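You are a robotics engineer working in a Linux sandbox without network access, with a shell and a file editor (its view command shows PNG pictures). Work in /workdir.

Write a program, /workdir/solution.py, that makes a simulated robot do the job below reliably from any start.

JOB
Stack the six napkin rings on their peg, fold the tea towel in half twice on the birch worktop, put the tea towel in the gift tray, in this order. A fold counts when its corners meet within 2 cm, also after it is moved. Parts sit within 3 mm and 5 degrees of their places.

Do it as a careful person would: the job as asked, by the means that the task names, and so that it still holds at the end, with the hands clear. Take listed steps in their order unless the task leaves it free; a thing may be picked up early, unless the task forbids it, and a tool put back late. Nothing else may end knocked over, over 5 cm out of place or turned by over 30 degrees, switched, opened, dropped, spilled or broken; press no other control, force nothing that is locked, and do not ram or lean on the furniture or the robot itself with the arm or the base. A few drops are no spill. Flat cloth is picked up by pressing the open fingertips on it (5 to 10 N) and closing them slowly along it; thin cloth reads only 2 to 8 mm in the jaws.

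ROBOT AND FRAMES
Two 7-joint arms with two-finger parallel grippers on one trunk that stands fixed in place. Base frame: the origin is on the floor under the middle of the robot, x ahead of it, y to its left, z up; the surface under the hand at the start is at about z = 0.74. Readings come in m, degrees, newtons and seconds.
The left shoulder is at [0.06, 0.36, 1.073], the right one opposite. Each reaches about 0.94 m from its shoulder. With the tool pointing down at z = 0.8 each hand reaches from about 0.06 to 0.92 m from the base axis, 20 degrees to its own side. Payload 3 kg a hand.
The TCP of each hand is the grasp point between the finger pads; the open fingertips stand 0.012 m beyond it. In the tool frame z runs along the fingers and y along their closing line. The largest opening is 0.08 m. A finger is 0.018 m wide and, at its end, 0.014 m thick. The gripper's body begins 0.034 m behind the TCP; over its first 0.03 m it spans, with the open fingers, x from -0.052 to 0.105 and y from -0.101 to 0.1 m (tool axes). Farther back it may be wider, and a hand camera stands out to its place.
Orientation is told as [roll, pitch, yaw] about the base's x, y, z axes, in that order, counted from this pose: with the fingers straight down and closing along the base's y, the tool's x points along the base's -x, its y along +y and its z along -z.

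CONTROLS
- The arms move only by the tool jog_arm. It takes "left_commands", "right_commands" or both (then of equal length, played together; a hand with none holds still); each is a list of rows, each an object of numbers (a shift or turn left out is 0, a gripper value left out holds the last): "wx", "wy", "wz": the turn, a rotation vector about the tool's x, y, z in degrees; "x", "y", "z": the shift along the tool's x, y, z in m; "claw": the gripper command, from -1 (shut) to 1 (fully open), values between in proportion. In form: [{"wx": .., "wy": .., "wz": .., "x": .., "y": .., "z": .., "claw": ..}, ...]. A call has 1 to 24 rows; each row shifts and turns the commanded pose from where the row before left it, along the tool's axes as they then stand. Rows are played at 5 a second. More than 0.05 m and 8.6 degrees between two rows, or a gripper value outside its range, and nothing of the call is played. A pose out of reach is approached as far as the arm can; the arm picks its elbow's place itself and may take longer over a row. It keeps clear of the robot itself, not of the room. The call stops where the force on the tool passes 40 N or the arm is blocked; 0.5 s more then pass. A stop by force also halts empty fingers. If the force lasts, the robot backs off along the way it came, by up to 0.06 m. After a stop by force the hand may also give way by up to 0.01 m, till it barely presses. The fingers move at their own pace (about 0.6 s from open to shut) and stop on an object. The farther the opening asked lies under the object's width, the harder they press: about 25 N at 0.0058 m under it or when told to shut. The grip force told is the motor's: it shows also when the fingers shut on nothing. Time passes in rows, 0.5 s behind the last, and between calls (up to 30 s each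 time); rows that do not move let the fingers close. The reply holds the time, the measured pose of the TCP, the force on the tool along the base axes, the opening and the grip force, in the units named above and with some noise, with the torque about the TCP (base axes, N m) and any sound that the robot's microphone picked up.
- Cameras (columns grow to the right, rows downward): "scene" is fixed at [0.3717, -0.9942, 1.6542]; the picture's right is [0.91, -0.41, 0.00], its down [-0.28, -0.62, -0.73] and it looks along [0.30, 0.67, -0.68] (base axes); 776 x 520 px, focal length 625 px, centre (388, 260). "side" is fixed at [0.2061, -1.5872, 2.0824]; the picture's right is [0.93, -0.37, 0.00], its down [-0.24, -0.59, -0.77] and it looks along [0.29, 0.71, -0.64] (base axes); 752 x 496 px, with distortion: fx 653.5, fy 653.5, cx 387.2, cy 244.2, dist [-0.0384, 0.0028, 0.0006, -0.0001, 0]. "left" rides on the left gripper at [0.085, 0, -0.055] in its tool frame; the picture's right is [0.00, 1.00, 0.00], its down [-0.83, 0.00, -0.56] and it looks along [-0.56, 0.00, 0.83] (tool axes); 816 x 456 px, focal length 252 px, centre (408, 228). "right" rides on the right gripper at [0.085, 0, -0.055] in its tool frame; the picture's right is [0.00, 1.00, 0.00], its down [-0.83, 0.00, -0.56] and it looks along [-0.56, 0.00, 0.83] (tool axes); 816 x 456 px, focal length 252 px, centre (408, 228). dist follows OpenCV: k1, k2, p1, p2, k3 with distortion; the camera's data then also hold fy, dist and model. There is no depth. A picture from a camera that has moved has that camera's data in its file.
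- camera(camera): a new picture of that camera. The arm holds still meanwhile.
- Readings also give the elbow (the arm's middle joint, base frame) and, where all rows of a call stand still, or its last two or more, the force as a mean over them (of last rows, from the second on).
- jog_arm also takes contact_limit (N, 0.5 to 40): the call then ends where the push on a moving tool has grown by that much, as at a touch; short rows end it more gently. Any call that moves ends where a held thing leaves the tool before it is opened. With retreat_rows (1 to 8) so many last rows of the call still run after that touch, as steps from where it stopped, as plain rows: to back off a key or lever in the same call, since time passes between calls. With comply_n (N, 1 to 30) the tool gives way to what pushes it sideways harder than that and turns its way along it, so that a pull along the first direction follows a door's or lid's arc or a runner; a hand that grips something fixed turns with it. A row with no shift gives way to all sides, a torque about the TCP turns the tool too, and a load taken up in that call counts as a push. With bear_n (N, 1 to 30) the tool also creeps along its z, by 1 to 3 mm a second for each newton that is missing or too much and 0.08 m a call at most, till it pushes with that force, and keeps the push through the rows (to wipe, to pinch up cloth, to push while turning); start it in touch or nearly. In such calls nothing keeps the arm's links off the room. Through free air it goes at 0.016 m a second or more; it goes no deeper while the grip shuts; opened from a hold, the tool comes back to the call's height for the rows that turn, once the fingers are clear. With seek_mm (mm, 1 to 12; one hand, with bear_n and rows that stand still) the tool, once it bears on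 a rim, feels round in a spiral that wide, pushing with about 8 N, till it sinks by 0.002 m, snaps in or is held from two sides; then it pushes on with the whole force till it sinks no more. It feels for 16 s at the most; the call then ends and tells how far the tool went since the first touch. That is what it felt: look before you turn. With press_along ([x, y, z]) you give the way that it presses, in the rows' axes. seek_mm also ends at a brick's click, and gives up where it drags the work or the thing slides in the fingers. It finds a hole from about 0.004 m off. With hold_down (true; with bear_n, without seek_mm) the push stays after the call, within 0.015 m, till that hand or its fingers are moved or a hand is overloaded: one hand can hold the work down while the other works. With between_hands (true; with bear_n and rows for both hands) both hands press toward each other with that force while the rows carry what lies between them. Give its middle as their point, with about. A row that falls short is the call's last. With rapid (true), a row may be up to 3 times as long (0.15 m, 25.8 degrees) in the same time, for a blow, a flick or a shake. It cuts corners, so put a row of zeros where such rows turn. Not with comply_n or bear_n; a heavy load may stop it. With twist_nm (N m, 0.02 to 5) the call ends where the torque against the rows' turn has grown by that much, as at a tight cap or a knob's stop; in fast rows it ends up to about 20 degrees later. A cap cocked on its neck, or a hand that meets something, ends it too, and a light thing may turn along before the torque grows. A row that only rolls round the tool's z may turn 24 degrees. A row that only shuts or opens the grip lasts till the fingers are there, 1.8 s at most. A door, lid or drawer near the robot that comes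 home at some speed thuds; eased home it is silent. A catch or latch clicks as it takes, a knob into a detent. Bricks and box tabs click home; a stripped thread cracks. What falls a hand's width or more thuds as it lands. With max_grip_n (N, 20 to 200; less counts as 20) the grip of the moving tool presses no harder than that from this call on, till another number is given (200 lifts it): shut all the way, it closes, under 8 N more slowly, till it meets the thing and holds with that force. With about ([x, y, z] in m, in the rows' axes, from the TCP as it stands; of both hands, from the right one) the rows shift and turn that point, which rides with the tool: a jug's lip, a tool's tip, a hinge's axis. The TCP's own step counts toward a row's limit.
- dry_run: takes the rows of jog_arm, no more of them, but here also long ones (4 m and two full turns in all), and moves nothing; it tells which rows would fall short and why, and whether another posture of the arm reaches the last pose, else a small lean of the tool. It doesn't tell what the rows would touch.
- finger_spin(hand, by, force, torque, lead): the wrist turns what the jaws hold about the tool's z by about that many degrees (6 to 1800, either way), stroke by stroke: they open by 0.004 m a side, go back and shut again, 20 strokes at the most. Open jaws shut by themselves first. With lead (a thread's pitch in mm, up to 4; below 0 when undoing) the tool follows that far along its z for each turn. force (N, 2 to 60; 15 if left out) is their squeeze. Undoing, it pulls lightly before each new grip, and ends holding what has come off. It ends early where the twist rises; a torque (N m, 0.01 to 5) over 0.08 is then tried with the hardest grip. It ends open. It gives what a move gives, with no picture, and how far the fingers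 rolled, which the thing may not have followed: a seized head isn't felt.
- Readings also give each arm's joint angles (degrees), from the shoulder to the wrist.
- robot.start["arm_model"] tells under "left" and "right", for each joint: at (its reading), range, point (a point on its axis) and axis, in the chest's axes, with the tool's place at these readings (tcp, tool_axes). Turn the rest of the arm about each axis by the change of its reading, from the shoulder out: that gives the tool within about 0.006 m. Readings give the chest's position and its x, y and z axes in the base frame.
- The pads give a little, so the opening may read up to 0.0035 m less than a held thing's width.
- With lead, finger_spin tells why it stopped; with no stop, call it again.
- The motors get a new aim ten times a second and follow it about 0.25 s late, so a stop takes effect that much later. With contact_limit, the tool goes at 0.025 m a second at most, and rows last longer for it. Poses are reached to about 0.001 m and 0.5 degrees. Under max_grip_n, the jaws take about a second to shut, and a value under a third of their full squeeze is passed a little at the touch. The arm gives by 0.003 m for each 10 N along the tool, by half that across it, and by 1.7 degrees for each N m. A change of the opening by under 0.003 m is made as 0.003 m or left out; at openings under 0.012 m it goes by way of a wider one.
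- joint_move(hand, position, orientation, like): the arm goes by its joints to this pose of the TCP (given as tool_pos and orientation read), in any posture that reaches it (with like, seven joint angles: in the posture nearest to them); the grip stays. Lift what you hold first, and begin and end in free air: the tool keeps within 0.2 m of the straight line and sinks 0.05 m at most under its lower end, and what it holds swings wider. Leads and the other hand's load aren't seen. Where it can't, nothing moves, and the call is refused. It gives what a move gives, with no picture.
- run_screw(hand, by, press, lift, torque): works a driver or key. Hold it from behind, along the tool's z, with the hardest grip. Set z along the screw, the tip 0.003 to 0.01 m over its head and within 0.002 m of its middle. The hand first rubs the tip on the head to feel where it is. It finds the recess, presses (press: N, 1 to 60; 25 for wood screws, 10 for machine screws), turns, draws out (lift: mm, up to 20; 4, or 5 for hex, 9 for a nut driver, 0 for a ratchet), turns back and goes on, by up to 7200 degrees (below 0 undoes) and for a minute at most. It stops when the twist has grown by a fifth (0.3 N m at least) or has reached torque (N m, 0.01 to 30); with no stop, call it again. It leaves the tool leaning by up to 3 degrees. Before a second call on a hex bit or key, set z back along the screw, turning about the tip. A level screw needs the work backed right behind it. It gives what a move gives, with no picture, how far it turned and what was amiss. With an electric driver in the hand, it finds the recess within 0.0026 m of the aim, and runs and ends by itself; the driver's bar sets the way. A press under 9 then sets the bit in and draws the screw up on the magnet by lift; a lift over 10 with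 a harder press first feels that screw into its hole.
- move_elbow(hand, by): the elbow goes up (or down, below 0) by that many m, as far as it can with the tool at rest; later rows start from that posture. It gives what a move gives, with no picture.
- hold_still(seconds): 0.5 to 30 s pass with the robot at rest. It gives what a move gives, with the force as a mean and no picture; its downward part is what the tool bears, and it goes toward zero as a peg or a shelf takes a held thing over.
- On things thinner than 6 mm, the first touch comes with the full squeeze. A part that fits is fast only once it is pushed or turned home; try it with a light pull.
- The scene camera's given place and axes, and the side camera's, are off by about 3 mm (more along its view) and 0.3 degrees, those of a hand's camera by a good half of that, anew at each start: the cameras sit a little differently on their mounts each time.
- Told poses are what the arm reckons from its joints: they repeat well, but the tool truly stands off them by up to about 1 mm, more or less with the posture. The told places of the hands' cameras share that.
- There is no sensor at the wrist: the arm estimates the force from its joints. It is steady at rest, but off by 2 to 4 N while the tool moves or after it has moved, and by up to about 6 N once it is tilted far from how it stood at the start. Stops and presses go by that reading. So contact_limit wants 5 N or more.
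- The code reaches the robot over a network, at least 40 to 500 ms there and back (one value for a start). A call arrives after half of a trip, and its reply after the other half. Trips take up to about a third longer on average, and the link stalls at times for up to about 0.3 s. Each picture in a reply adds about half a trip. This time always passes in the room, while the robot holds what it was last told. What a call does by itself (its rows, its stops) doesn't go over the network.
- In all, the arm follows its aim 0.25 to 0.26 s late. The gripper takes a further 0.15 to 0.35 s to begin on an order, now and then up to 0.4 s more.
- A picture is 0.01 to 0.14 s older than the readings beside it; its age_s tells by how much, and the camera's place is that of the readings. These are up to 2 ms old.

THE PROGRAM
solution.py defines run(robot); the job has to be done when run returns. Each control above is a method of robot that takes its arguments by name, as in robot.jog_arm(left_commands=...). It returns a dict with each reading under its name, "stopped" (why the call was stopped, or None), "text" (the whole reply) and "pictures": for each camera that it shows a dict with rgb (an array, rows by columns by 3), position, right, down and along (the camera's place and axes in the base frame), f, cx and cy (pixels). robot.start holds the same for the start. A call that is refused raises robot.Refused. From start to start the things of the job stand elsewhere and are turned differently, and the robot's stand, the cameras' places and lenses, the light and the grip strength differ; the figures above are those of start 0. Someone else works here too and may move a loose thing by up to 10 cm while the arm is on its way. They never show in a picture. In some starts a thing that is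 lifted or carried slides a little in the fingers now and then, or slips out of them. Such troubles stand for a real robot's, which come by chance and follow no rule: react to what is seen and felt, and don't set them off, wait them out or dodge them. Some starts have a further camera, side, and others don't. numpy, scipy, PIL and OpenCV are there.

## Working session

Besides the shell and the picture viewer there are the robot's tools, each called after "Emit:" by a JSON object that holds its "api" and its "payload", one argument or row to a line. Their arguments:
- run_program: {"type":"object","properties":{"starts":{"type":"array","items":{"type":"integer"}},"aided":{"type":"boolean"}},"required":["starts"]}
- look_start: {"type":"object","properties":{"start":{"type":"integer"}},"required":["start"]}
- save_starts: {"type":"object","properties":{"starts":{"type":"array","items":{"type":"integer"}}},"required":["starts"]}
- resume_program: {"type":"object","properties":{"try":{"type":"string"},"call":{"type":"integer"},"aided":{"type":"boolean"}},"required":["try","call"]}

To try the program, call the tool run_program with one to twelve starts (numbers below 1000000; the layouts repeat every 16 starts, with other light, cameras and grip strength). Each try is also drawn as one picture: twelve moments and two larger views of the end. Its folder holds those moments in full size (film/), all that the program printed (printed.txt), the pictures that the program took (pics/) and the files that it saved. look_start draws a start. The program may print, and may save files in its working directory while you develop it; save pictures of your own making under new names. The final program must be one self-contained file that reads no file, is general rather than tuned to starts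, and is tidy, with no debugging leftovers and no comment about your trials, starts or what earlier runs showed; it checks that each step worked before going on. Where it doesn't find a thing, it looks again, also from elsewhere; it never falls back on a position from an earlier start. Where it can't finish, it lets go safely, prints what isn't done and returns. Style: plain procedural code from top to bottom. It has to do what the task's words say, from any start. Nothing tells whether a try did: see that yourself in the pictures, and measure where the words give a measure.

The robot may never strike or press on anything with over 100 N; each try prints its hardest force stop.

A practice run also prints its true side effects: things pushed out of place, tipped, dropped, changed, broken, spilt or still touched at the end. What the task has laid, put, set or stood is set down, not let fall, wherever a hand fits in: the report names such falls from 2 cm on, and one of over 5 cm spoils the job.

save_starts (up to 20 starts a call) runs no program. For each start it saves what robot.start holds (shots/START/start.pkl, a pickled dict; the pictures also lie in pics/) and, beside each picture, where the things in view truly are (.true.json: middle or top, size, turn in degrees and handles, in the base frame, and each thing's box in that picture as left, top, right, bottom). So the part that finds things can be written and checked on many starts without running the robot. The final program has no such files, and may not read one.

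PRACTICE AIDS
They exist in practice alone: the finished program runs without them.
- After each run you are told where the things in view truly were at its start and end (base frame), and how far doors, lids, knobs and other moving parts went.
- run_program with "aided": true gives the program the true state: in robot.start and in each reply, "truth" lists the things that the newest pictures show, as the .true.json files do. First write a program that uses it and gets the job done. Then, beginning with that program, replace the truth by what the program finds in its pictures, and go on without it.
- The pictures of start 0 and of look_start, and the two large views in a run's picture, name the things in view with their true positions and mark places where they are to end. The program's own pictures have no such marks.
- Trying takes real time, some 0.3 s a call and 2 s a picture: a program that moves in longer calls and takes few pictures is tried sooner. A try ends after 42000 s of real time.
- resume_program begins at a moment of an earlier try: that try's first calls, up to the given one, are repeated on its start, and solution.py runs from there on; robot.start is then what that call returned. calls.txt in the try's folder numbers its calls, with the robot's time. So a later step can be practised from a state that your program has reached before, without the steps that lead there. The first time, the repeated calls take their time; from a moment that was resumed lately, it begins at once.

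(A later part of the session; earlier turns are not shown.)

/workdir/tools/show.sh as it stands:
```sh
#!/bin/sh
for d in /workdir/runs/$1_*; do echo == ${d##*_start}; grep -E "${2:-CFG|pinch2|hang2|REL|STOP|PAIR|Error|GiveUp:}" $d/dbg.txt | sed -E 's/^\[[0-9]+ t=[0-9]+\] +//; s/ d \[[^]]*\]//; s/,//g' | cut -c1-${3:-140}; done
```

Emit:
{"api": "run_program", "payload": {
  "starts": [816,817,818,819,820,821,822,823,825,827,829,831],
  "aided": true
}}

```text
start 816: the program ran to its end; ended at 462 s after 246 calls; force stops 0; side effects: none; picture: runs/027_start816/film.png
truly, at the start (base frame, m): napkin ring middle [0.39, 0.337, 0.757], turned 148.0 degrees; napkin ring middle [0.395, 0.437, 0.754], turned 158.0 degrees; napkin ring middle [0.504, 0.313, 0.758], turned -130.0 degrees; napkin ring middle [0.493, 0.432, 0.758], turned 113.0 degrees; napkin ring middle [0.608, 0.268, 0.757], turned 7.0 degrees; napkin ring middle [0.564, 0.432, 0.758], turned -92.0 degrees; tea towel middle [0.677, 0.07, 0.741], its own corners [[0.897, 0.261, 0.741], [0.569, 0.333, 0.75], [0.465, -0.113, 0.741], [0.792, -0.187, 0.741]], 100% lying open; birch worktop top [0.748, -0.01, 0.74], turned -90.0 degrees; gift tray top [0.568, -0.409, 0.744], turned -91.0 degrees; wooden peg middle [0.67, 0.355, 0.818], turned -90.0 degrees; ring board middle [0.553, 0.355, 0.744], turned -90.0 degrees
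truly, at the end (base frame, m): napkin ring middle [0.67, 0.356, 0.846], turned 150.0 degrees; napkin ring middle [0.668, 0.356, 0.864], turned -123.0 degrees; napkin ring middle [0.668, 0.356, 0.792], turned -144.0 degrees; napkin ring middle [0.669, 0.357, 0.828], turned 58.0 degrees; napkin ring middle [0.669, 0.357, 0.81], turned 7.0 degrees; napkin ring middle [0.668, 0.355, 0.774], turned -92.0 degrees; tea towel middle [0.557, -0.4, 0.748], its own corners [[0.669, -0.327, 0.745], [0.666, -0.336, 0.75], [0.668, -0.317, 0.748], [0.664, -0.314, 0.747]], 27% lying open; birch worktop top [0.748, -0.01, 0.74], turned -90.0 degrees; gift tray top [0.568, -0.409, 0.744], turned -91.0 degrees; wooden peg middle [0.669, 0.355, 0.818], turned -90.0 degrees; gift tray middle [0.568, -0.409, 0.752], turned -91.0 degrees; ring board middle [0.553, 0.355, 0.744], turned -90.0 degrees
truly, parts that move: pink box inner wall turns from 90 (shut) to 0 (open) degrees: 0 at the start, 0 to 0 on the way, 0 at the end
Done: the rings are on the peg and the folded towel lies in the tray.

start 817: the program ran to its end; ended at 409 s after 246 calls; force stops 0; side effects: none; picture: runs/027_start817/film.png
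truly, at the start (base frame, m): napkin ring middle [0.289, 0.271, 0.757], turned -130.0 degrees; napkin ring middle [0.307, 0.39, 0.755], turned 133.0 degrees; napkin ring middle [0.438, 0.257, 0.758], turned 174.0 degrees; napkin ring middle [0.404, 0.347, 0.758], turned -60.0 degrees; napkin ring middle [0.511, 0.219, 0.756], turned -48.0 degrees; napkin ring middle [0.57, 0.392, 0.756], turned 92.0 degrees; tea towel middle [0.688, 0.034, 0.742], its own corners [[0.859, 0.268, 0.741], [0.526, 0.261, 0.768], [0.522, -0.19, 0.741], [0.851, -0.191, 0.757]], 100% lying open; birch worktop top [0.648, -0.06, 0.74], turned -90.0 degrees; gift tray top [0.48, -0.49, 0.744], turned -101.0 degrees; wooden peg middle [0.57, 0.305, 0.818], turned -90.0 degrees; ring board middle [0.453, 0.305, 0.744], turned -90.0 degrees
truly, at the end (base frame, m): napkin ring middle [0.569, 0.305, 0.864], turned -134.0 degrees; napkin ring middle [0.57, 0.305, 0.846], turned 180.0 degrees; napkin ring middle [0.569, 0.305, 0.792], turned 137.0 degrees; napkin ring middle [0.569, 0.305, 0.828], turned -119.0 degrees; napkin ring middle [0.569, 0.305, 0.774], turned 31.0 degrees; napkin ring middle [0.57, 0.305, 0.81], turned 7.0 degrees; tea towel middle [0.477, -0.478, 0.748], its own corners [[0.609, -0.423, 0.745], [0.586, -0.437, 0.75], [0.593, -0.411, 0.748], [0.606, -0.412, 0.747]], 28% lying open; birch worktop top [0.648, -0.06, 0.74], turned -90.0 degrees; gift tray top [0.48, -0.49, 0.744], turned -101.0 degrees; wooden peg middle [0.57, 0.305, 0.818], turned -90.0 degrees; gift tray middle [0.48, -0.49, 0.752], turned -101.0 degrees; ring board middle [0.453, 0.305, 0.744], turned -90.0 degrees
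truly, parts that move: pink box inner wall turns from 90 (shut) to 0 (open) degrees: 0 at the start, 0 to 0 on the way, 0 at the end; pink box right front ear turns from 90 (shut) to 0 (open) degrees: -0 at the start, -0 to -0 on the way, -0 at the end; pink box wall top turns from 90 (shut) to 0 (open) degrees: -0 at the start, -0 to -0 on the way, -0 at the end
Done: the rings are on the peg and the folded towel lies in the tray.

start 818: the program ran to its end; ended at 459 s after 227 calls; force stops 0; side effects: none; picture: runs/027_start818/film.png
truly, at the start (base frame, m): napkin ring middle [0.29, 0.265, 0.757], turned 12.0 degrees; napkin ring middle [0.484, 0.213, 0.756], turned -96.0 degrees; napkin ring middle [0.41, 0.219, 0.757], turned 134.0 degrees; napkin ring middle [0.358, 0.365, 0.758], turned -51.0 degrees; napkin ring middle [0.546, 0.211, 0.755], turned 87.0 degrees; napkin ring middle [0.484, 0.363, 0.758], turned -107.0 degrees; tea towel middle [0.603, 0.044, 0.742], its own corners [[0.751, 0.294, 0.741], [0.417, 0.26, 0.75], [0.458, -0.196, 0.741], [0.793, -0.165, 0.741]], 100% lying open; birch worktop top [0.648, -0.06, 0.74], turned -90.0 degrees; gift tray top [0.512, -0.494, 0.744], turned -91.0 degrees; wooden peg middle [0.57, 0.303, 0.819], turned -90.0 degrees; ring board middle [0.453, 0.305, 0.744], turned -90.0 degrees; card leaflet middle [0.942, -0.06, 0.873], turned -90.0 degrees
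truly, at the end (base frame, m): napkin ring middle [0.569, 0.305, 0.864], turned 7.0 degrees; napkin ring middle [0.569, 0.304, 0.828], turned -103.0 degrees; napkin ring middle [0.57, 0.303, 0.792], turned -139.0 degrees; napkin ring middle [0.569, 0.304, 0.846], turned -92.0 degrees; napkin ring middle [0.569, 0.305, 0.81], turned 84.0 degrees; napkin ring middle [0.569, 0.304, 0.774], turned -101.0 degrees; tea towel middle [0.513, -0.489, 0.748], its own corners [[0.633, -0.422, 0.745], [0.618, -0.433, 0.75], [0.625, -0.409, 0.748], [0.63, -0.408, 0.747]], 27% lying open; birch worktop top [0.648, -0.06, 0.74], turned -90.0 degrees; gift tray top [0.512, -0.494, 0.744], turned -91.0 degrees; wooden peg middle [0.57, 0.304, 0.818], turned -91.0 degrees; gift tray middle [0.512, -0.494, 0.752], turned -91.0 degrees; ring board middle [0.453, 0.305, 0.744], turned -90.0 degrees
truly, parts that move: pink box inner wall turns from 90 (shut) to 0 (open) degrees: 0 at the start, 0 to 0 on the way, 0 at the end; pink box wall top turns from 90 (shut) to 0 (open) degrees: -0 at the start, -0 to -0 on the way, -0 at the end; pink box right front ear turns from 90 (shut) to 0 (open) degrees: -0 at the start, -0 to -0 on the way, -0 at the end
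Done: the rings are on the peg and the folded towel lies in the tray.

start 819: the program ran to its end; ended at 376 s after 226 calls; force stops 0; side effects: none; picture: runs/027_start819/film.png
truly, at the start (base frame, m): napkin ring middle [0.427, 0.313, 0.758], turned 89.0 degrees; napkin ring middle [0.413, 0.426, 0.758], turned -155.0 degrees; napkin ring middle [0.504, 0.313, 0.758], turned -130.0 degrees; napkin ring middle [0.504, 0.397, 0.758], turned -60.0 degrees; napkin ring middle [0.576, 0.33, 0.759], turned 26.0 degrees; napkin ring middle [0.621, 0.439, 0.757], turned -83.0 degrees; tea towel middle [0.707, 0.111, 0.742], its own corners [[0.919, 0.31, 0.741], [0.589, 0.371, 0.75], [0.501, -0.08, 0.741], [0.832, -0.143, 0.741]], 100% lying open; birch worktop top [0.748, -0.01, 0.74], turned -90.0 degrees; gift tray top [0.612, -0.445, 0.744], turned -95.0 degrees; wooden peg middle [0.636, 0.34, 0.82], turned -84.0 degrees; ring board middle [0.553, 0.355, 0.744], turned -90.0 degrees
truly, at the end (base frame, m): napkin ring middle [0.636, 0.34, 0.846], turned 8.0 degrees; napkin ring middle [0.635, 0.34, 0.864], turned -155.0 degrees; napkin ring middle [0.634, 0.34, 0.81], turned -124.0 degrees; napkin ring middle [0.635, 0.339, 0.828], turned -57.0 degrees; napkin ring middle [0.636, 0.34, 0.774], turned -19.0 degrees; napkin ring middle [0.634, 0.339, 0.792], turned 19.0 degrees; tea towel middle [0.603, -0.438, 0.749], its own corners [[0.71, -0.367, 0.745], [0.704, -0.378, 0.75], [0.719, -0.352, 0.747], [0.713, -0.349, 0.746]], 28% lying open; birch worktop top [0.748, -0.01, 0.74], turned -90.0 degrees; gift tray top [0.612, -0.445, 0.744], turned -95.0 degrees; wooden peg middle [0.635, 0.34, 0.818], turned -83.0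 degrees; gift tray middle [0.612, -0.445, 0.752], turned -95.0 degrees; ring board middle [0.553, 0.355, 0.744], turned -90.0 degrees
truly, parts that move: pink box inner wall turns from 90 (shut) to 0 (open) degrees: 0 at the start, 0 to 0 on the way, 0 at the end; pink box wall top turns from 90 (shut) to 0 (open) degrees: -0 at the start, -0 to -0 on the way, -0 at the end; pink box right front ear turns from 90 (shut) to 0 (open) degrees: -0 at the start, -0 to -0 on the way, -0 at the end
Done: the rings are on the peg and the folded towel lies in the tray.

start 820: the program ran to its end; ended at 472 s after 277 calls; force stops 0; side effects: none; picture: runs/027_start820/film.png
truly, at the start (base frame, m): napkin ring middle [0.356, 0.382, 0.758], turned 85.0 degrees; napkin ring middle [0.375, 0.461, 0.758], turned -79.0 degrees; napkin ring middle [0.453, 0.389, 0.758], turned 52.0 degrees; napkin ring middle [0.452, 0.468, 0.758], turned 40.0 degrees; napkin ring middle [0.519, 0.308, 0.755], turned -48.0 degrees; napkin ring middle [0.389, 0.31, 0.754], turned -151.0 degrees; tea towel middle [0.645, 0.144, 0.742], its own corners [[0.82, 0.376, 0.741], [0.484, 0.38, 0.75], [0.475, -0.079, 0.741], [0.811, -0.085, 0.741]], 100% lying open; birch worktop top [0.698, 0.04, 0.74], turned -90.0 degrees; gift tray top [0.581, -0.399, 0.744], turned -83.0 degrees; wooden peg middle [0.619, 0.398, 0.819], turned -94.0 degrees; ring board middle [0.503, 0.405, 0.744], turned -90.0 degrees
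truly, at the end (base frame, m): napkin ring middle [0.62, 0.398, 0.864], turned 66.0 degrees; napkin ring middle [0.62, 0.398, 0.846], turned -28.0 degrees; napkin ring middle [0.619, 0.398, 0.774], turned -29.0 degrees; napkin ring middle [0.619, 0.398, 0.792], turned -14.0 degrees; napkin ring middle [0.62, 0.398, 0.81], turned -70.0 degrees; napkin ring middle [0.62, 0.398, 0.828], turned -119.0 degrees; tea towel middle [0.556, -0.391, 0.75], its own corners [[0.646, -0.285, 0.745], [0.635, -0.298, 0.75], [0.635, -0.281, 0.748], [0.637, -0.278, 0.747]], 25% lying open; birch worktop top [0.698, 0.04, 0.74], turned -90.0 degrees; gift tray top [0.581, -0.399, 0.744], turned -83.0 degrees; wooden peg middle [0.62, 0.398, 0.818], turned -94.0 degrees; gift tray middle [0.581, -0.399, 0.752], turned -83.0 degrees; ring board middle [0.504, 0.405, 0.744], turned -90.0 degrees
Done: the rings are on the peg and the folded towel lies in the tray.

start 821: the program ran to its end; ended at 418 s after 229 calls; force stops 0; side effects: none; picture: runs/027_start821/film.png
truly, at the start (base frame, m): napkin ring middle [0.326, 0.313, 0.758], turned 90.0 degrees; napkin ring middle [0.313, 0.424, 0.758], turned 114.0 degrees; napkin ring middle [0.404, 0.313, 0.758], turned -130.0 degrees; napkin ring middle [0.56, 0.266, 0.757], turned 59.0 degrees; napkin ring middle [0.474, 0.351, 0.758], turned -86.0 degrees; napkin ring middle [0.511, 0.448, 0.754], turned 43.0 degrees; tea towel middle [0.587, 0.049, 0.741], its own corners [[0.771, 0.275, 0.741], [0.434, 0.289, 0.754], [0.41, -0.168, 0.741], [0.745, -0.185, 0.741]], 100% lying open; birch worktop top [0.648, -0.01, 0.74], turned -90.0 degrees; gift tray top [0.46, -0.387, 0.744], turned -91.0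 degrees; wooden peg middle [0.57, 0.355, 0.818], turned -90.0 degrees; ring board middle [0.453, 0.355, 0.744], turned -90.0 degrees; gift tray middle [0.46, -0.387, 0.752], turned -91.0 degrees
truly, at the end (base frame, m): napkin ring middle [0.571, 0.356, 0.846], turned 129.0 degrees; napkin ring middle [0.57, 0.356, 0.864], turned 144.0 degrees; napkin ring middle [0.57, 0.356, 0.828], turned 170.0 degrees; napkin ring middle [0.57, 0.354, 0.792], turned 106.0 degrees; napkin ring middle [0.57, 0.355, 0.774], turned -110.0 degrees; napkin ring middle [0.569, 0.355, 0.81], turned -34.0 degrees; tea towel middle [0.464, -0.384, 0.748], its own corners [[0.581, -0.31, 0.745], [0.575, -0.324, 0.75], [0.578, -0.309, 0.748], [0.582, -0.307, 0.747]], 26% lying open; birch worktop top [0.648, -0.01, 0.74], turned -90.0 degrees; gift tray top [0.46, -0.387, 0.744], turned -91.0 degrees; wooden peg middle [0.57, 0.355, 0.818], turned -90.0 degrees; gift tray middle [0.46, -0.387, 0.752], turned -91.0 degrees; ring board middle [0.453, 0.355, 0.744], turned -90.0 degrees
truly, parts that move: pink box inner wall turns from 90 (shut) to 0 (open) degrees: 0 at the start, 0 to 0 on the way, 0 at the end
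Done: the rings are on the peg and the folded towel lies in the tray.

start 822: the program ran to its end; ended at 461 s after 238 calls; force stops 0; side effects: none; picture: runs/027_start822/film.png
truly, at the start (base frame, m): napkin ring middle [0.326, 0.388, 0.758], turned 89.0 degrees; napkin ring middle [0.305, 0.479, 0.758], turned -91.0 degrees; napkin ring middle [0.404, 0.413, 0.758], turned -130.0 degrees; napkin ring middle [0.374, 0.515, 0.758], turned 131.0 degrees; napkin ring middle [0.517, 0.366, 0.756], turned 34.0 degrees; napkin ring middle [0.457, 0.527, 0.758], turned -139.0 degrees; tea towel middle [0.563, 0.186, 0.742], its own corners [[0.786, 0.374, 0.741], [0.46, 0.452, 0.75], [0.348, 0.006, 0.741], [0.675, -0.074, 0.741]], 100% lying open; birch worktop top [0.648, 0.09, 0.74], turned -90.0 degrees; gift tray top [0.474, -0.325, 0.744], turned -83.0 degrees; wooden peg middle [0.57, 0.455, 0.818], turned -90.0 degrees; ring board middle [0.453, 0.455, 0.744], turned -90.0 degrees
truly, at the end (base frame, m): napkin ring middle [0.568, 0.456, 0.846], turned 89.0 degrees; napkin ring middle [0.568, 0.456, 0.864], turned -161.0 degrees; napkin ring middle [0.57, 0.455, 0.792], turned -126.0 degrees; napkin ring middle [0.567, 0.456, 0.828], turned 59.0 degrees; napkin ring middle [0.569, 0.455, 0.81], turned -2.0 degrees; napkin ring middle [0.568, 0.455, 0.774], turned -145.0 degrees; tea towel middle [0.466, -0.321, 0.748], its own corners [[0.575, -0.24, 0.745], [0.568, -0.24, 0.75], [0.57, -0.23, 0.748], [0.569, -0.227, 0.746]], 28% lying open; birch worktop top [0.648, 0.09, 0.74], turned -90.0 degrees; gift tray top [0.474, -0.325, 0.744], turned -83.0 degrees; gift tray middle [0.474, -0.325, 0.752], turned -83.0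 degrees; wooden peg middle [0.568, 0.455, 0.818], turned -90.0 degrees; ring board middle [0.453, 0.455, 0.744], turned -90.0 degrees
truly, parts that move: pink box inner wall turns from 90 (shut) to 0 (open) degrees: 0 at the start, 0 to 0 on the way, 0 at the end; pink box right front ear turns from 90 (shut) to 0 (open) degrees: -0 at the start, -0 to -0 on the way, -0 at the end; pink box wall top turns from 90 (shut) to 0 (open) degrees: -0 at the start, -0 to -0 on the way, -0 at the end
Done: the rings are on the peg and the folded towel lies in the tray.

start 823: the program ran to its end; ended at 486 s after 273 calls; force stops 0; side effects: none; picture: runs/027_start823/film.png
truly, at the start (base frame, m): napkin ring middle [0.359, 0.253, 0.758], turned -152.0 degrees; napkin ring middle [0.354, 0.367, 0.758], turned 29.0 degrees; napkin ring middle [0.454, 0.263, 0.758], turned -130.0 degrees; napkin ring middle [0.454, 0.347, 0.758], turned -61.0 degrees; napkin ring middle [0.579, 0.218, 0.757], turned -15.0 degrees; napkin ring middle [0.598, 0.392, 0.756], turned -46.0 degrees; tea towel middle [0.646, 0.064, 0.742], its own corners [[0.816, 0.3, 0.741], [0.48, 0.297, 0.75], [0.481, -0.163, 0.741], [0.817, -0.161, 0.741]], 100% lying open; birch worktop top [0.698, -0.06, 0.74], turned -90.0 degrees; gift tray top [0.504, -0.473, 0.744], turned -101.0 degrees; wooden peg middle [0.614, 0.282, 0.82], turned -97.0 degrees; ring board middle [0.503, 0.305, 0.744], turned -90.0 degrees; card leaflet middle [0.992, -0.06, 0.873], turned -90.0 degrees
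truly, at the end (base frame, m): napkin ring middle [0.613, 0.282, 0.846], turned -142.0 degrees; napkin ring middle [0.614, 0.281, 0.864], turned -17.0 degrees; napkin ring middle [0.613, 0.282, 0.792], turned -62.0 degrees; napkin ring middle [0.613, 0.283, 0.81], turned -110.0 degrees; napkin ring middle [0.613, 0.282, 0.828], turned -14.0 degrees; napkin ring middle [0.614, 0.283, 0.774], turned 51.0 degrees; tea towel middle [0.499, -0.447, 0.748], its own corners [[0.63, -0.393, 0.745], [0.609, -0.409, 0.75], [0.617, -0.381, 0.748], [0.629, -0.382, 0.747]], 28% lying open; birch worktop top [0.698, -0.06, 0.74], turned -90.0 degrees; gift tray top [0.504, -0.473, 0.744], turned -101.0 degrees; wooden peg middle [0.614, 0.282, 0.818], turned -97.0 degrees; gift tray middle [0.504, -0.473, 0.752], turned -101.0 degrees; ring board middle [0.503, 0.305, 0.744], turned -90.0 degrees
truly, parts that move: pink box inner wall turns from 90 (shut) to 0 (open) degrees: 0 at the start, 0 to 0 on the way, 0 at the end
Done: the rings are on the peg and the folded towel lies in the tray.

start 825: the program ran to its end; ended at 188 s after 124 calls; force stops 0; side effects: none; picture: runs/027_start825/film.png
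truly, at the start (base frame, m): napkin ring middle [0.656, 0.45, 0.754], turned -15.0 degrees; napkin ring middle [0.384, 0.434, 0.754], turned -39.0 degrees; napkin ring middle [0.414, 0.361, 0.758], turned -98.0 degrees; napkin ring middle [0.541, 0.346, 0.758], turned 7.0 degrees; napkin ring middle [0.407, 0.272, 0.756], turned 164.0 degrees; napkin ring middle [0.508, 0.266, 0.756], turned 85.0 degrees; tea towel middle [0.65, 0.077, 0.741], its own corners [[0.841, 0.296, 0.741], [0.506, 0.323, 0.75], [0.465, -0.134, 0.741], [0.8, -0.163, 0.741]], 100% lying open; birch worktop top [0.748, -0.01, 0.74], turned -90.0 degrees; gift tray top [0.538, -0.428, 0.744], turned -99.0 degrees; ring board middle [0.553, 0.355, 0.744], turned -90.0 degrees; wooden peg middle [0.67, 0.355, 0.818], turned -90.0 degrees; gift tray middle [0.538, -0.428, 0.752], turned -99.0 degrees
truly, at the end (base frame, m): napkin ring middle [0.669, 0.355, 0.774], turned 83.0 degrees; napkin ring middle [0.384, 0.434, 0.754], turned -39.0 degrees; napkin ring middle [0.668, 0.354, 0.828], turned -179.0 degrees; napkin ring middle [0.668, 0.355, 0.792], turned -27.0 degrees; napkin ring middle [0.67, 0.354, 0.846], turned -85.0 degrees; napkin ring middle [0.669, 0.355, 0.81], turned 56.0 degrees; tea towel middle [0.644, -0.008, 0.741], its own corners [[0.835, 0.211, 0.741], [0.505, 0.242, 0.741], [0.458, -0.217, 0.741], [0.794, -0.248, 0.741]], 100% lying open; birch worktop top [0.748, -0.01, 0.74], turned -90.0 degrees; gift tray top [0.538, -0.428, 0.744], turned -99.0 degrees; ring board middle [0.553, 0.355, 0.744], turned -90.0 degrees; wooden peg middle [0.669, 0.355, 0.818], turned -90.0 degrees; gift tray middle [0.538, -0.428, 0.752], turned -99.0 degrees
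Not done: stacking the rings, folding the towel, putting the towel in the tray, because a hand cannot get to its place (None).

start 827: the program ran to its end; ended at 455 s after 237 calls; force stops 0; side effects: none; picture: runs/027_start827/film.png
truly, at the start (base frame, m): napkin ring middle [0.39, 0.25, 0.757], turned -177.0 degrees; napkin ring middle [0.388, 0.387, 0.754], turned 5.0 degrees; napkin ring middle [0.503, 0.22, 0.757], turned -115.0 degrees; napkin ring middle [0.451, 0.359, 0.758], turned 85.0 degrees; napkin ring middle [0.596, 0.216, 0.757], turned 147.0 degrees; napkin ring middle [0.617, 0.394, 0.755], turned -157.0 degrees; tea towel middle [0.705, 0.051, 0.742], its own corners [[0.899, 0.267, 0.741], [0.565, 0.299, 0.75], [0.517, -0.157, 0.741], [0.851, -0.191, 0.741]], 100% lying open; birch worktop top [0.748, -0.06, 0.74], turned -90.0 degrees; gift tray top [0.559, -0.47, 0.744], turned -84.0 degrees; wooden peg middle [0.664, 0.285, 0.82], turned -91.0 degrees; ring board middle [0.553, 0.305, 0.744], turned -90.0 degrees
truly, at the end (base frame, m): napkin ring middle [0.663, 0.286, 0.846], turned 172.0 degrees; napkin ring middle [0.663, 0.288, 0.864], turned 54.0 degrees; napkin ring middle [0.662, 0.287, 0.792], turned -40.0 degrees; napkin ring middle [0.662, 0.288, 0.828], turned 49.0 degrees; napkin ring middle [0.663, 0.286, 0.81], turned 143.0 degrees; napkin ring middle [0.663, 0.288, 0.774], turned 123.0 degrees; tea towel middle [0.534, -0.189, 0.744], its own corners [[0.644, -0.106, 0.741], [0.632, -0.106, 0.746], [0.633, -0.095, 0.744], [0.638, -0.094, 0.743]], 27% lying open; birch worktop top [0.748, -0.06, 0.74], turned -90.0 degrees; gift tray top [0.559, -0.47, 0.744], turned -84.0 degrees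; gift tray middle [0.559, -0.47, 0.752], turned -84.0 degrees; wooden peg middle [0.663, 0.287, 0.818], turned -90.0 degrees; ring board middle [0.553, 0.305, 0.744], turned -90.0 degrees
Not done: putting the towel in the tray, because the towel slipped out of the fingers.

start 829: the program ran to its end; ended at 434 s after 237 calls; force stops 0; side effects: none; picture: runs/027_start829/film.png
truly, at the start (base frame, m): napkin ring middle [0.426, 0.313, 0.758], turned 90.0 degrees; napkin ring middle [0.426, 0.397, 0.758], turned 160.0 degrees; napkin ring middle [0.516, 0.284, 0.759], turned -46.0 degrees; napkin ring middle [0.499, 0.43, 0.758], turned 19.0 degrees; napkin ring middle [0.611, 0.267, 0.756], turned -160.0 degrees; napkin ring middle [0.582, 0.397, 0.758], turned 80.0 degrees; tea towel middle [0.646, 0.073, 0.741], its own corners [[0.867, 0.263, 0.741], [0.539, 0.338, 0.75], [0.433, -0.109, 0.741], [0.761, -0.186, 0.741]], 100% lying open; birch worktop top [0.748, -0.01, 0.74], turned -90.0 degrees; gift tray top [0.535, -0.429, 0.744], turned -84.0 degrees; ring board middle [0.553, 0.355, 0.744], turned -90.0 degrees; wooden peg middle [0.67, 0.355, 0.818], turned -90.0 degrees
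truly, at the end (base frame, m): napkin ring middle [0.67, 0.355, 0.864], turned 31.0 degrees; napkin ring middle [0.67, 0.356, 0.846], turned 108.0 degrees; napkin ring middle [0.67, 0.356, 0.828], turned -139.0 degrees; napkin ring middle [0.67, 0.357, 0.81], turned -26.0 degrees; napkin ring middle [0.669, 0.355, 0.792], turned 174.0 degrees; napkin ring middle [0.67, 0.356, 0.774], turned 21.0 degrees; tea towel middle [0.539, -0.431, 0.748], its own corners [[0.652, -0.361, 0.745], [0.659, -0.368, 0.749], [0.659, -0.358, 0.747], [0.646, -0.354, 0.746]], 27% lying open; birch worktop top [0.748, -0.01, 0.74], turned -90.0 degrees; gift tray top [0.535, -0.429, 0.744], turned -84.0 degrees; wooden peg middle [0.67, 0.356, 0.818], turned -90.0 degrees; gift tray middle [0.535, -0.429, 0.752], turned -84.0 degrees; ring board middle [0.553, 0.355, 0.744], turned -90.0 degrees
truly, parts that move: pink box inner wall turns from 90 (shut) to 0 (open) degrees: 0 at the start, 0 to 0 on the way, 0 at the end; pink box wall top turns from 90 (shut) to 0 (open) degrees: -0 at the start, -0 to -0 on the way, -0 at the end
Done: the rings are on the peg and the folded towel lies in the tray.

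start 831: the program ran to its end; ended at 394 s after 238 calls; force stops 0; side effects: none; picture: runs/027_start831/film.png
truly, at the start (base frame, m): napkin ring middle [0.326, 0.229, 0.754], turned 1.0 degrees; napkin ring middle [0.408, 0.23, 0.758], turned -162.0 degrees; napkin ring middle [0.493, 0.27, 0.759], turned 40.0 degrees; napkin ring middle [0.428, 0.371, 0.758], turned 22.0 degrees; napkin ring middle [0.595, 0.214, 0.756], turned -114.0 degrees; napkin ring middle [0.524, 0.398, 0.755], turned 9.0 degrees; tea towel middle [0.635, 0.043, 0.742], its own corners [[0.834, 0.255, 0.741], [0.501, 0.295, 0.75], [0.442, -0.161, 0.741], [0.776, -0.202, 0.741]], 100% lying open; birch worktop top [0.698, -0.06, 0.74], turned -90.0 degrees; gift tray top [0.481, -0.414, 0.744], turned -92.0 degrees; wooden peg middle [0.615, 0.294, 0.819], turned -90.0 degrees; ring board middle [0.503, 0.305, 0.744], turned -90.0 degrees
truly, at the end (base frame, m): napkin ring middle [0.616, 0.295, 0.864], turned -1.0 degrees; napkin ring middle [0.616, 0.296, 0.846], turned -162.0 degrees; napkin ring middle [0.615, 0.295, 0.774], turned 81.0 degrees; napkin ring middle [0.615, 0.294, 0.828], turned -30.0 degrees; napkin ring middle [0.614, 0.295, 0.792], turned -159.0 degrees; napkin ring middle [0.616, 0.295, 0.81], turned -61.0 degrees; tea towel middle [0.477, -0.409, 0.748], its own corners [[0.585, -0.326, 0.745], [0.59, -0.349, 0.75], [0.587, -0.326, 0.748], [0.591, -0.323, 0.747]], 26% lying open; birch worktop top [0.698, -0.06, 0.74], turned -90.0 degrees; gift tray top [0.481, -0.414, 0.744], turned -92.0 degrees; wooden peg middle [0.615, 0.295, 0.818], turned -90.0 degrees; gift tray middle [0.481, -0.414, 0.752], turned -92.0 degrees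; ring board middle [0.503, 0.305, 0.744], turned -90.0 degrees
Done: the rings are on the peg and the folded towel lies in the tray.
```

```bash
cd /workdir; tools/show.sh 027 "STOP|SHORT|LEANT|PAIR|pinch|REL|grip|joint_move" 135
```

```text
== 816
joint_move [3.5 4.1 2.8 124.6 -0.2 51.4 6.5]
STOP jog_arm {} stopped in row 7 (left hand): the held thing left the tool; the commanded pose is now the measured one [0.5827 0.2139 0
SHORT {'left': [-0.001 0.0 0.005 -0.031 -0.327 -0.05]} {'step': 0.03} [6.4 7.6 8.0 130.8 9.7 37.8 36.8]
pinch1 across [-210 -210 212 207] along [32 -305 -304 33] z [1 1 1 1] w [2.2 2.1]
PAIR c0-c3 [2 -3] c1-c2 [3 -5]
joint_move [1.1 3.9 5.2 124.9 -0.2 51.2 6.6]
STOP jog_arm {'bear_n': 10} stopped in row 11 (right hand): the held thing left the tool; the commanded pose is now the measured one [0
pinch2 across [138 -126 -130 140] along [26 25 29 26] z [3 3 1 1] w [7.4 6.4]
REL free long [-9 -4 6 6] side [3 0 0 -4] max 17 top 20
grip True 7.3
REL end long [-4 -13 7 10] side [2 -1 1 -3] max 22 top 34
== 817
STOP jog_arm {'contact_limit': 6} stopped in row 4 (left hand): the force on the tool changed by as much as was asked; the commanded po
SHORT {'left': [0.001 -0.0 -0.002 0.001 0.2 -0.3]} {'step': 0.002 'contact_limit': 6} [3.4 14.2 2.5 134.9 -0.8 30.6 6.5]
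joint_move [3.6 4.0 2.7 124.7 -0.2 51.3 6.3]
STOP jog_arm {'contact_limit': 6} stopped in row 7 (left hand): the force on the tool changed by as much as was asked; the commanded po
SHORT {'left': [-0.0 0.0 -0.006 0.185 0.086 0.161]} {'step': 0.008 'contact_limit': 6} [1.9 41.7 5.0 86.8 -1.8 101.4 7.2]
pinch1 across [-212 -213 211 207] along [30 -307 -308 30] z [1 1 1 1] w [2.2 2.0]
PAIR c0-c3 [2 -2] c1-c2 [4 -4]
joint_move [2.0 4.0 4.5 124.8 -0.4 51.1 6.8]
pinch2 across [133 -129 -134 134] along [28 20 23 28] z [3 3 1 1] w [6.7 5.0]
REL free long [-5 -7 4 6] side [11 -8 -7 5] max 20 top 24
joint_move [0.9 4.1 5.5 124.6 -0.1 51.3 6.5]
grip True 5.5
REL end long [0 -18 9 10] side [11 -9 -7 6] max 32 top 28
== 818
STOP jog_arm {'contact_limit': 6} stopped in row 8 (left hand): the force on the tool changed by as much as was asked; the commanded po
SHORT {'left': [0.0 0.0 -0.009 0.101 0.133 -0.107]} {'step': 0.008 'contact_limit': 6} [10.6 42.7 -3.8 85.2 -1.1 103.6 6.4]
pinch1 across [-213 -213 208 209] along [30 -307 -308 29] z [1 1 1 1] w [2.2 2.2]
PAIR c0-c3 [1 -2] c1-c2 [2 -5]
joint_move [1.8 4.0 4.6 124.7 -0.3 51.4 6.7]
pinch2 across [133 -128 -133 135] along [31 25 29 31] z [3 3 1 1] w [6.7 7.2]
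REL free long [-9 -4 6 5] side [7 -6 -3 1] max 18 top 27
joint_move [0.5 3.9 5.9 124.9 -0.3 51.2 6.8]
grip True 2.3
REL end long [-4 -15 9 10] side [7 -8 -2 3] max 28 top 33
== 819
joint_move [5.6 4.0 0.9 124.6 -0.3 51.5 6.7]
pinch1 across [-213 -214 209 206] along [32 -305 -304 33] z [1 1 1 1] w [2.1 2.1]
PAIR c0-c3 [0 -1] c1-c2 [3 -4]
joint_move [3.1 3.9 3.3 124.8 -0.3 51.3 6.6]
pinch2 across [135 -127 -131 137] along [23 25 29 26] z [3 3 1 1] w [6.6 3.8]
REL free long [-10 -6 7 8] side [-6 6 5 -5] max 20 top 27
grip True 6.6
REL end long [-6 -17 10 13] side [-1 -6 7 1] max 31 top 30
== 820
STOP jog_arm {'contact_limit': 8} stopped in row 2 (left hand): the force on the tool changed by as much as was asked; the commanded po
SHORT {'left': [-0.0 -0.0 -0.001 -0.098 -0.236 0.151]} {'step': 0.01 'contact_limit': 8} [-15.9 12.7 13.8 166.0 28.0 7.6 -10.3]
joint_move [3.0 4.0 3.3 124.7 -0.2 51.3 6.6]
pinch1 across [-215 -214 209 208] along [29 -308 -308 30] z [1 1 1 1] w [2.2 2.2]
PAIR c0-c3 [1 -1] c1-c2 [2 -5]
joint_move [3.3 4.0 3.2 124.6 -0.3 51.3 6.6]
pinch2 across [134 -128 -133 137] along [28 22 25 28] z [3 3 1 1] w [7.0 8.6]
REL free long [-5 -6 4 8] side [3 0 -2 -2] max 15 top 32
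grip False 0.0
grip False 0.0
grip False 0.0
grip True 3.8
REL end long [-1 -12 5 8] side [8 -5 -3 0] max 20 top 35
== 821
STOP jog_arm {'contact_limit': 6} stopped in row 6 (left hand): the force on the tool changed by as much as was asked; the commanded po
SHORT {'left': [-0.001 0.0 -0.033 0.237 0.075 -0.056]} {'step': 0.008 'contact_limit': 6} [1.0 7.7 -1.1 146.1 -5.7 12.0 5.2]
STOP jog_arm {'contact_limit': 8} stopped in row 2 (left hand): the force on the tool changed by as much as was asked; the commanded po
SHORT {'left': [-0.001 0.001 -0.002 0.036 -0.064 -0.038]} {'step': 0.01 'contact_limit': 8} [1.7 10.2 5.8 165.5 -55.5 19.9 23.6]
pinch1 across [-210 -211 211 208] along [32 -305 -306 31] z [1 1 1 1] w [2.2 2.2]
PAIR c0-c3 [2 -1] c1-c2 [3 -5]
joint_move [2.8 3.8 3.6 124.8 -0.2 51.3 6.4]
pinch2 across [135 -128 -133 136] along [28 18 22 28] z [3 3 1 1] w [6.8 3.6]
REL free long [-5 -5 4 7] side [2 -1 -1 -1] max 13 top 27
grip False 0.0
grip True 3.2
REL end long [3 -12 4 6] side [2 -4 -1 3] max 19 top 30
== 822
joint_move [9.1 4.1 -2.8 124.5 0.4 51.5 6.1]
joint_move [15.0 3.9 -8.8 124.9 0.3 51.2 6.1]
joint_move [9.9 4.0 -3.5 124.7 0.5 51.2 6.2]
pinch1 across [-211 -212 208 211] along [33 -304 -307 29] z [1 1 1 1] w [2.9 2.3]
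PAIR c0-c3 [-3 4] c1-c2 [-3 -6]
pinch2 across [134 -131 -131 139] along [28 19 23 24] z [3 3 1 1] w [7.2 5.0]
REL free long [-7 -2 4 5] side [5 -3 0 -1] max 13 top 30
grip True 7.0
REL end long [-6 -5 4 7] side [4 -3 0 -1] max 14 top 28
== 823
STOP jog_arm {'contact_limit': 8} stopped in row 3 (left hand): the force on the tool changed by as much as was asked; the commanded po
SHORT {'left': [0.0 0.001 -0.001 -0.284 0.137 -0.057]} {'step': 0.01 'contact_limit': 8} [16.5 20.4 -3.8 154.5 -10.4 0.8 -66.3]
STOP jog_arm {} stopped in row 6 (left hand): the held thing left the tool; the commanded pose is now the measured one [0.3681 0.3711 0
SHORT {'left': [0.005 0.002 0.053 -0.056 -0.27 0.083]} {'step': 0.03} [9.1 -19.4 -13.6 168.4 -5.1 36.5 -9.3]
pinch1 across [-213 -214 211 208] along [31 -307 -307 30] z [1 1 1 1] w [2.1 2.1]
PAIR c0-c3 [2 -3] c1-c2 [3 -4]
joint_move [2.7 3.9 3.7 124.7 -0.5 51.4 6.5]
pinch2 across [135 -128 -133 136] along [27 21 23 29] z [3 3 1 1] w [6.9 6.3]
REL free long [-5 -6 4 6] side [9 -9 -7 6] max 19 top 26
grip False 0.0
grip False 0.0
grip True 2.1
REL end long [0 -20 9 10] side [9 -9 -6 6] max 34 top 32
== 825
joint_move [4.6 3.8 1.7 125.0 -0.2 51.0 6.6]
SHORT {'left': [0.032 0.019 0.181 0.114 -0.012 0.042]} {'step': 0.03} [37.9 21.8 -41.6 155.1 48.0 27.1 -60.9]
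SHORT {'left': [0.032 0.019 0.181 0.0 0.0 0.0]} {} [37.9 21.8 -41.6 155.1 48.0 27.1 -60.9]
SHORT {'left': [0.032 0.019 0.181 0.0 0.0 0.0]} {} [37.9 21.8 -41.6 155.1 48.0 27.1 -60.9]
STOP jog_arm {'contact_limit': 6} stopped in row 1 (left hand): the force on the tool changed by as much as was asked; the commanded po
SHORT {'left': [0.0 0.0 -0.005 0.0 0.0 0.0]} {'contact_limit': 6} [37.7 21.8 -41.5 155.1 47.9 27.1 -60.9]
SHORT {'left': [0.0 0.0 0.181 0.0 0.0 0.0]} {'step': 0.02} [37.7 21.8 -41.5 155.1 47.9 27.1 -60.9]
== 827
joint_move [6.5 4.0 -0.2 124.6 0.2 51.4 6.4]
pinch1 across [-217 -214 209 208] along [31 -306 -305 32] z [1 1 1 1] w [5.0 2.2]
PAIR c0-c3 [1 -2] c1-c2 [3 -4]
joint_move [3.6 4.1 2.8 124.6 -0.2 51.5 6.5]
pinch2 across [135 -127 -132 138] along [27 19 23 27] z [3 3 1 1] w [6.2 3.7]
REL free long [-8 -4 5 5] side [6 -5 -4 2] max 17 top 24
grip False 0.0
grip True 3.4
STOP jog_arm {} stopped in row 3 (right hand): the held thing left the tool; the commanded pose is now the measured one [0.5502 0.2999 
SHORT {'right': [0.021 -0.279 -0.008 -1.5 0.073 0.211]} {'step': 0.01} [-6.7 -9.6 13.2 127.7 2.4 62.0 4.8]
== 829
pinch1 across [-215 -214 210 207] along [29 -309 -307 30] z [1 1 1 1] w [2.4 2.1]
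PAIR c0-c3 [1 -2] c1-c2 [3 -5]
joint_move [2.9 4.0 3.4 124.6 -0.3 51.5 6.3]
pinch2 across [135 -127 -133 136] along [26 27 30 26] z [3 3 1 1] w [6.9 8.1]
REL free long [-8 -4 6 8] side [-3 7 5 -10] max 21 top 28
grip True 2.4
REL end long [-1 -8 2 7] side [-2 4 5 -7] max 19 top 29
== 831
joint_move [4.3 3.8 2.0 124.9 0.2 51.2 6.3]
pinch1 across [-213 -214 207 208] along [31 -306 -307 30] z [1 1 1 1] w [2.0 2.0]
PAIR c0-c3 [0 -2] c1-c2 [2 -4]
joint_move [2.9 3.9 3.5 124.7 -0.1 51.4 6.4]
pinch2 across [135 -128 -132 137] along [28 21 25 30] z [3 3 1 1] w [6.6 5.9]
REL free long [-5 -5 5 7] side [1 -2 -1 3] max 14 top 20
grip False 0.0
grip True 8.2
REL end long [5 -18 5 8] side [-3 2 -1 2] max 26 top 26
```

```bash
cd /workdir && grep -nE "REL free|packet|grip|tray|see " runs/027_start817/dbg.txt | cut -c1-150 | tail -14; ls runs/027_start817/pics | tail -30 | tr '\n' ' '; tail -30 runs/027_start817/calls.txt; cat tools/mont.py
```

```text
10:[32 t=43] see [336, 460] [680, -55] yaw 0.0 miss 17 [[521, -282], [888, -277], [888, 158], [518, 178]] true [[849, 182, 746], [516, 178, 741], [519
90:[154 t=230] tray [484, -486] -10.0 [([0.48, -0.49, 0.744], -101.0)]
91:[157 t=233] see [336, 460] [680, -55] yaw 0.0 miss 17 [[521, -282], [888, -277], [888, 158], [518, 178]] true [[849, 182, 746], [516, 178, 741], [5
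93:[160 t=236] see [336, 460] [680, -55] yaw 0.0 miss 17 [[522, -282], [888, -277], [888, 157], [518, 178]] true [[849, 182, 746], [516, 178, 741], [5
95:[172 t=252] see [336, 460] [544, -51] yaw 0.6 miss 2 [[377, -282], [716, -281], [711, 182], [373, 177]] true [[708, 182, 741], [371, 177, 741], [37
100:[195 t=304] see [336, 230] [535, 23] yaw -0.7 miss 4 [[358, -89], [700, -91], [708, 134], [366, 139]] true [[704, 134, 743], [369, 135, 743], [365
103:[210 t=340] REL free long [-5, -7, 4, 6] side [11, -8, -7, 5] max 20 top 24
105:[216 t=348] see [168, 230] [636, 26] yaw 4.5 miss 2 [[566, -104], [730, -81], [712, 145], [542, 135]] true [[551, 141, 741], [553, 122, 746], [542
106:[219 t=352] tray [484, -486] -10.0 [([0.48, -0.49, 0.744], -101.0)]
108:[230 t=374] packet [541, -211] yaw -100.5 miss 4 near [532, -215] -100
109:[232 t=376] tray [484, -486] -10.0 [([0.48, -0.49, 0.744], -101.0)]
111:[238 t=393] grip True 5.5
112:[244 t=406] tray [484, -486] -10.0 [([0.48, -0.49, 0.744], -101.0)]
113:[246 t=409] packet [488, -474] yaw -100.2 miss 5 near [484, -486] -100
228_right.json 228_right.png 230_left.json 230_left.png 232_right.json 232_right.png 237_scene.json 237_scene.png 238_left.json 238_left.png 244_scene.json 244_scene.png 249_left.json 249_left.png 250_right.json 250_right.png 253_right.json 253_right.png 255_right.json 255_right.png 265_right.json 265_right.png 267_right.json 267_right.png 270_right.json 270_right.png 281_right.json 281_right.png 283_right.json 283_right.png 217 350.1 s jog_arm
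218 352.1 s jog_arm
219 352.2 s camera
220 356.9 s jog_arm
221 357.0 s camera
222 358.3 s jog_arm
223 360.2 s jog_arm
224 362.0 s jog_arm
225 367.4 s jog_arm
226 368.1 s jog_arm
227 369.3 s jog_arm
228 370.5 s jog_arm
229 373.7 s jog_arm
230 373.8 s camera
231 376.5 s jog_arm
232 376.6 s camera
233 380.4 s jog_arm
234 380.5 s camera
235 381.7 s jog_arm
236 383.6 s jog_arm
237 385.3 s jog_arm
238 393.3 s jog_arm
239 398.7 s jog_arm
240 401.5 s jog_arm
241 402.7 s jog_arm
242 404.3 s jog_arm
243 406.1 s jog_arm
244 406.2 s camera
245 408.9 s jog_arm
246 409.0 s camera
import sys,glob
from PIL import Image,ImageDraw
out=sys.argv[1]; cols=int(sys.argv[2]); sc=float(sys.argv[3]); fs=sys.argv[4:]
ims=[Image.open(f).convert('RGB') for f in fs]
ims=[i.resize((int(i.width*sc),int(i.height*sc)),Image.LANCZOS) for i in ims]
W=max(i.width for i in ims);H=max(i.height for i in ims)
M=Image.new('RGB',(W*cols,H*((len(ims)+cols-1)//cols)))
for i,im in enumerate(ims):
    ImageDraw.Draw(im).text((3,3),'/'.join(fs[i].split('/')[-3:]),fill=(0,0,255))
    M.paste(im,((i%cols)*W,(i//cols)*H))
M.save(out)
```

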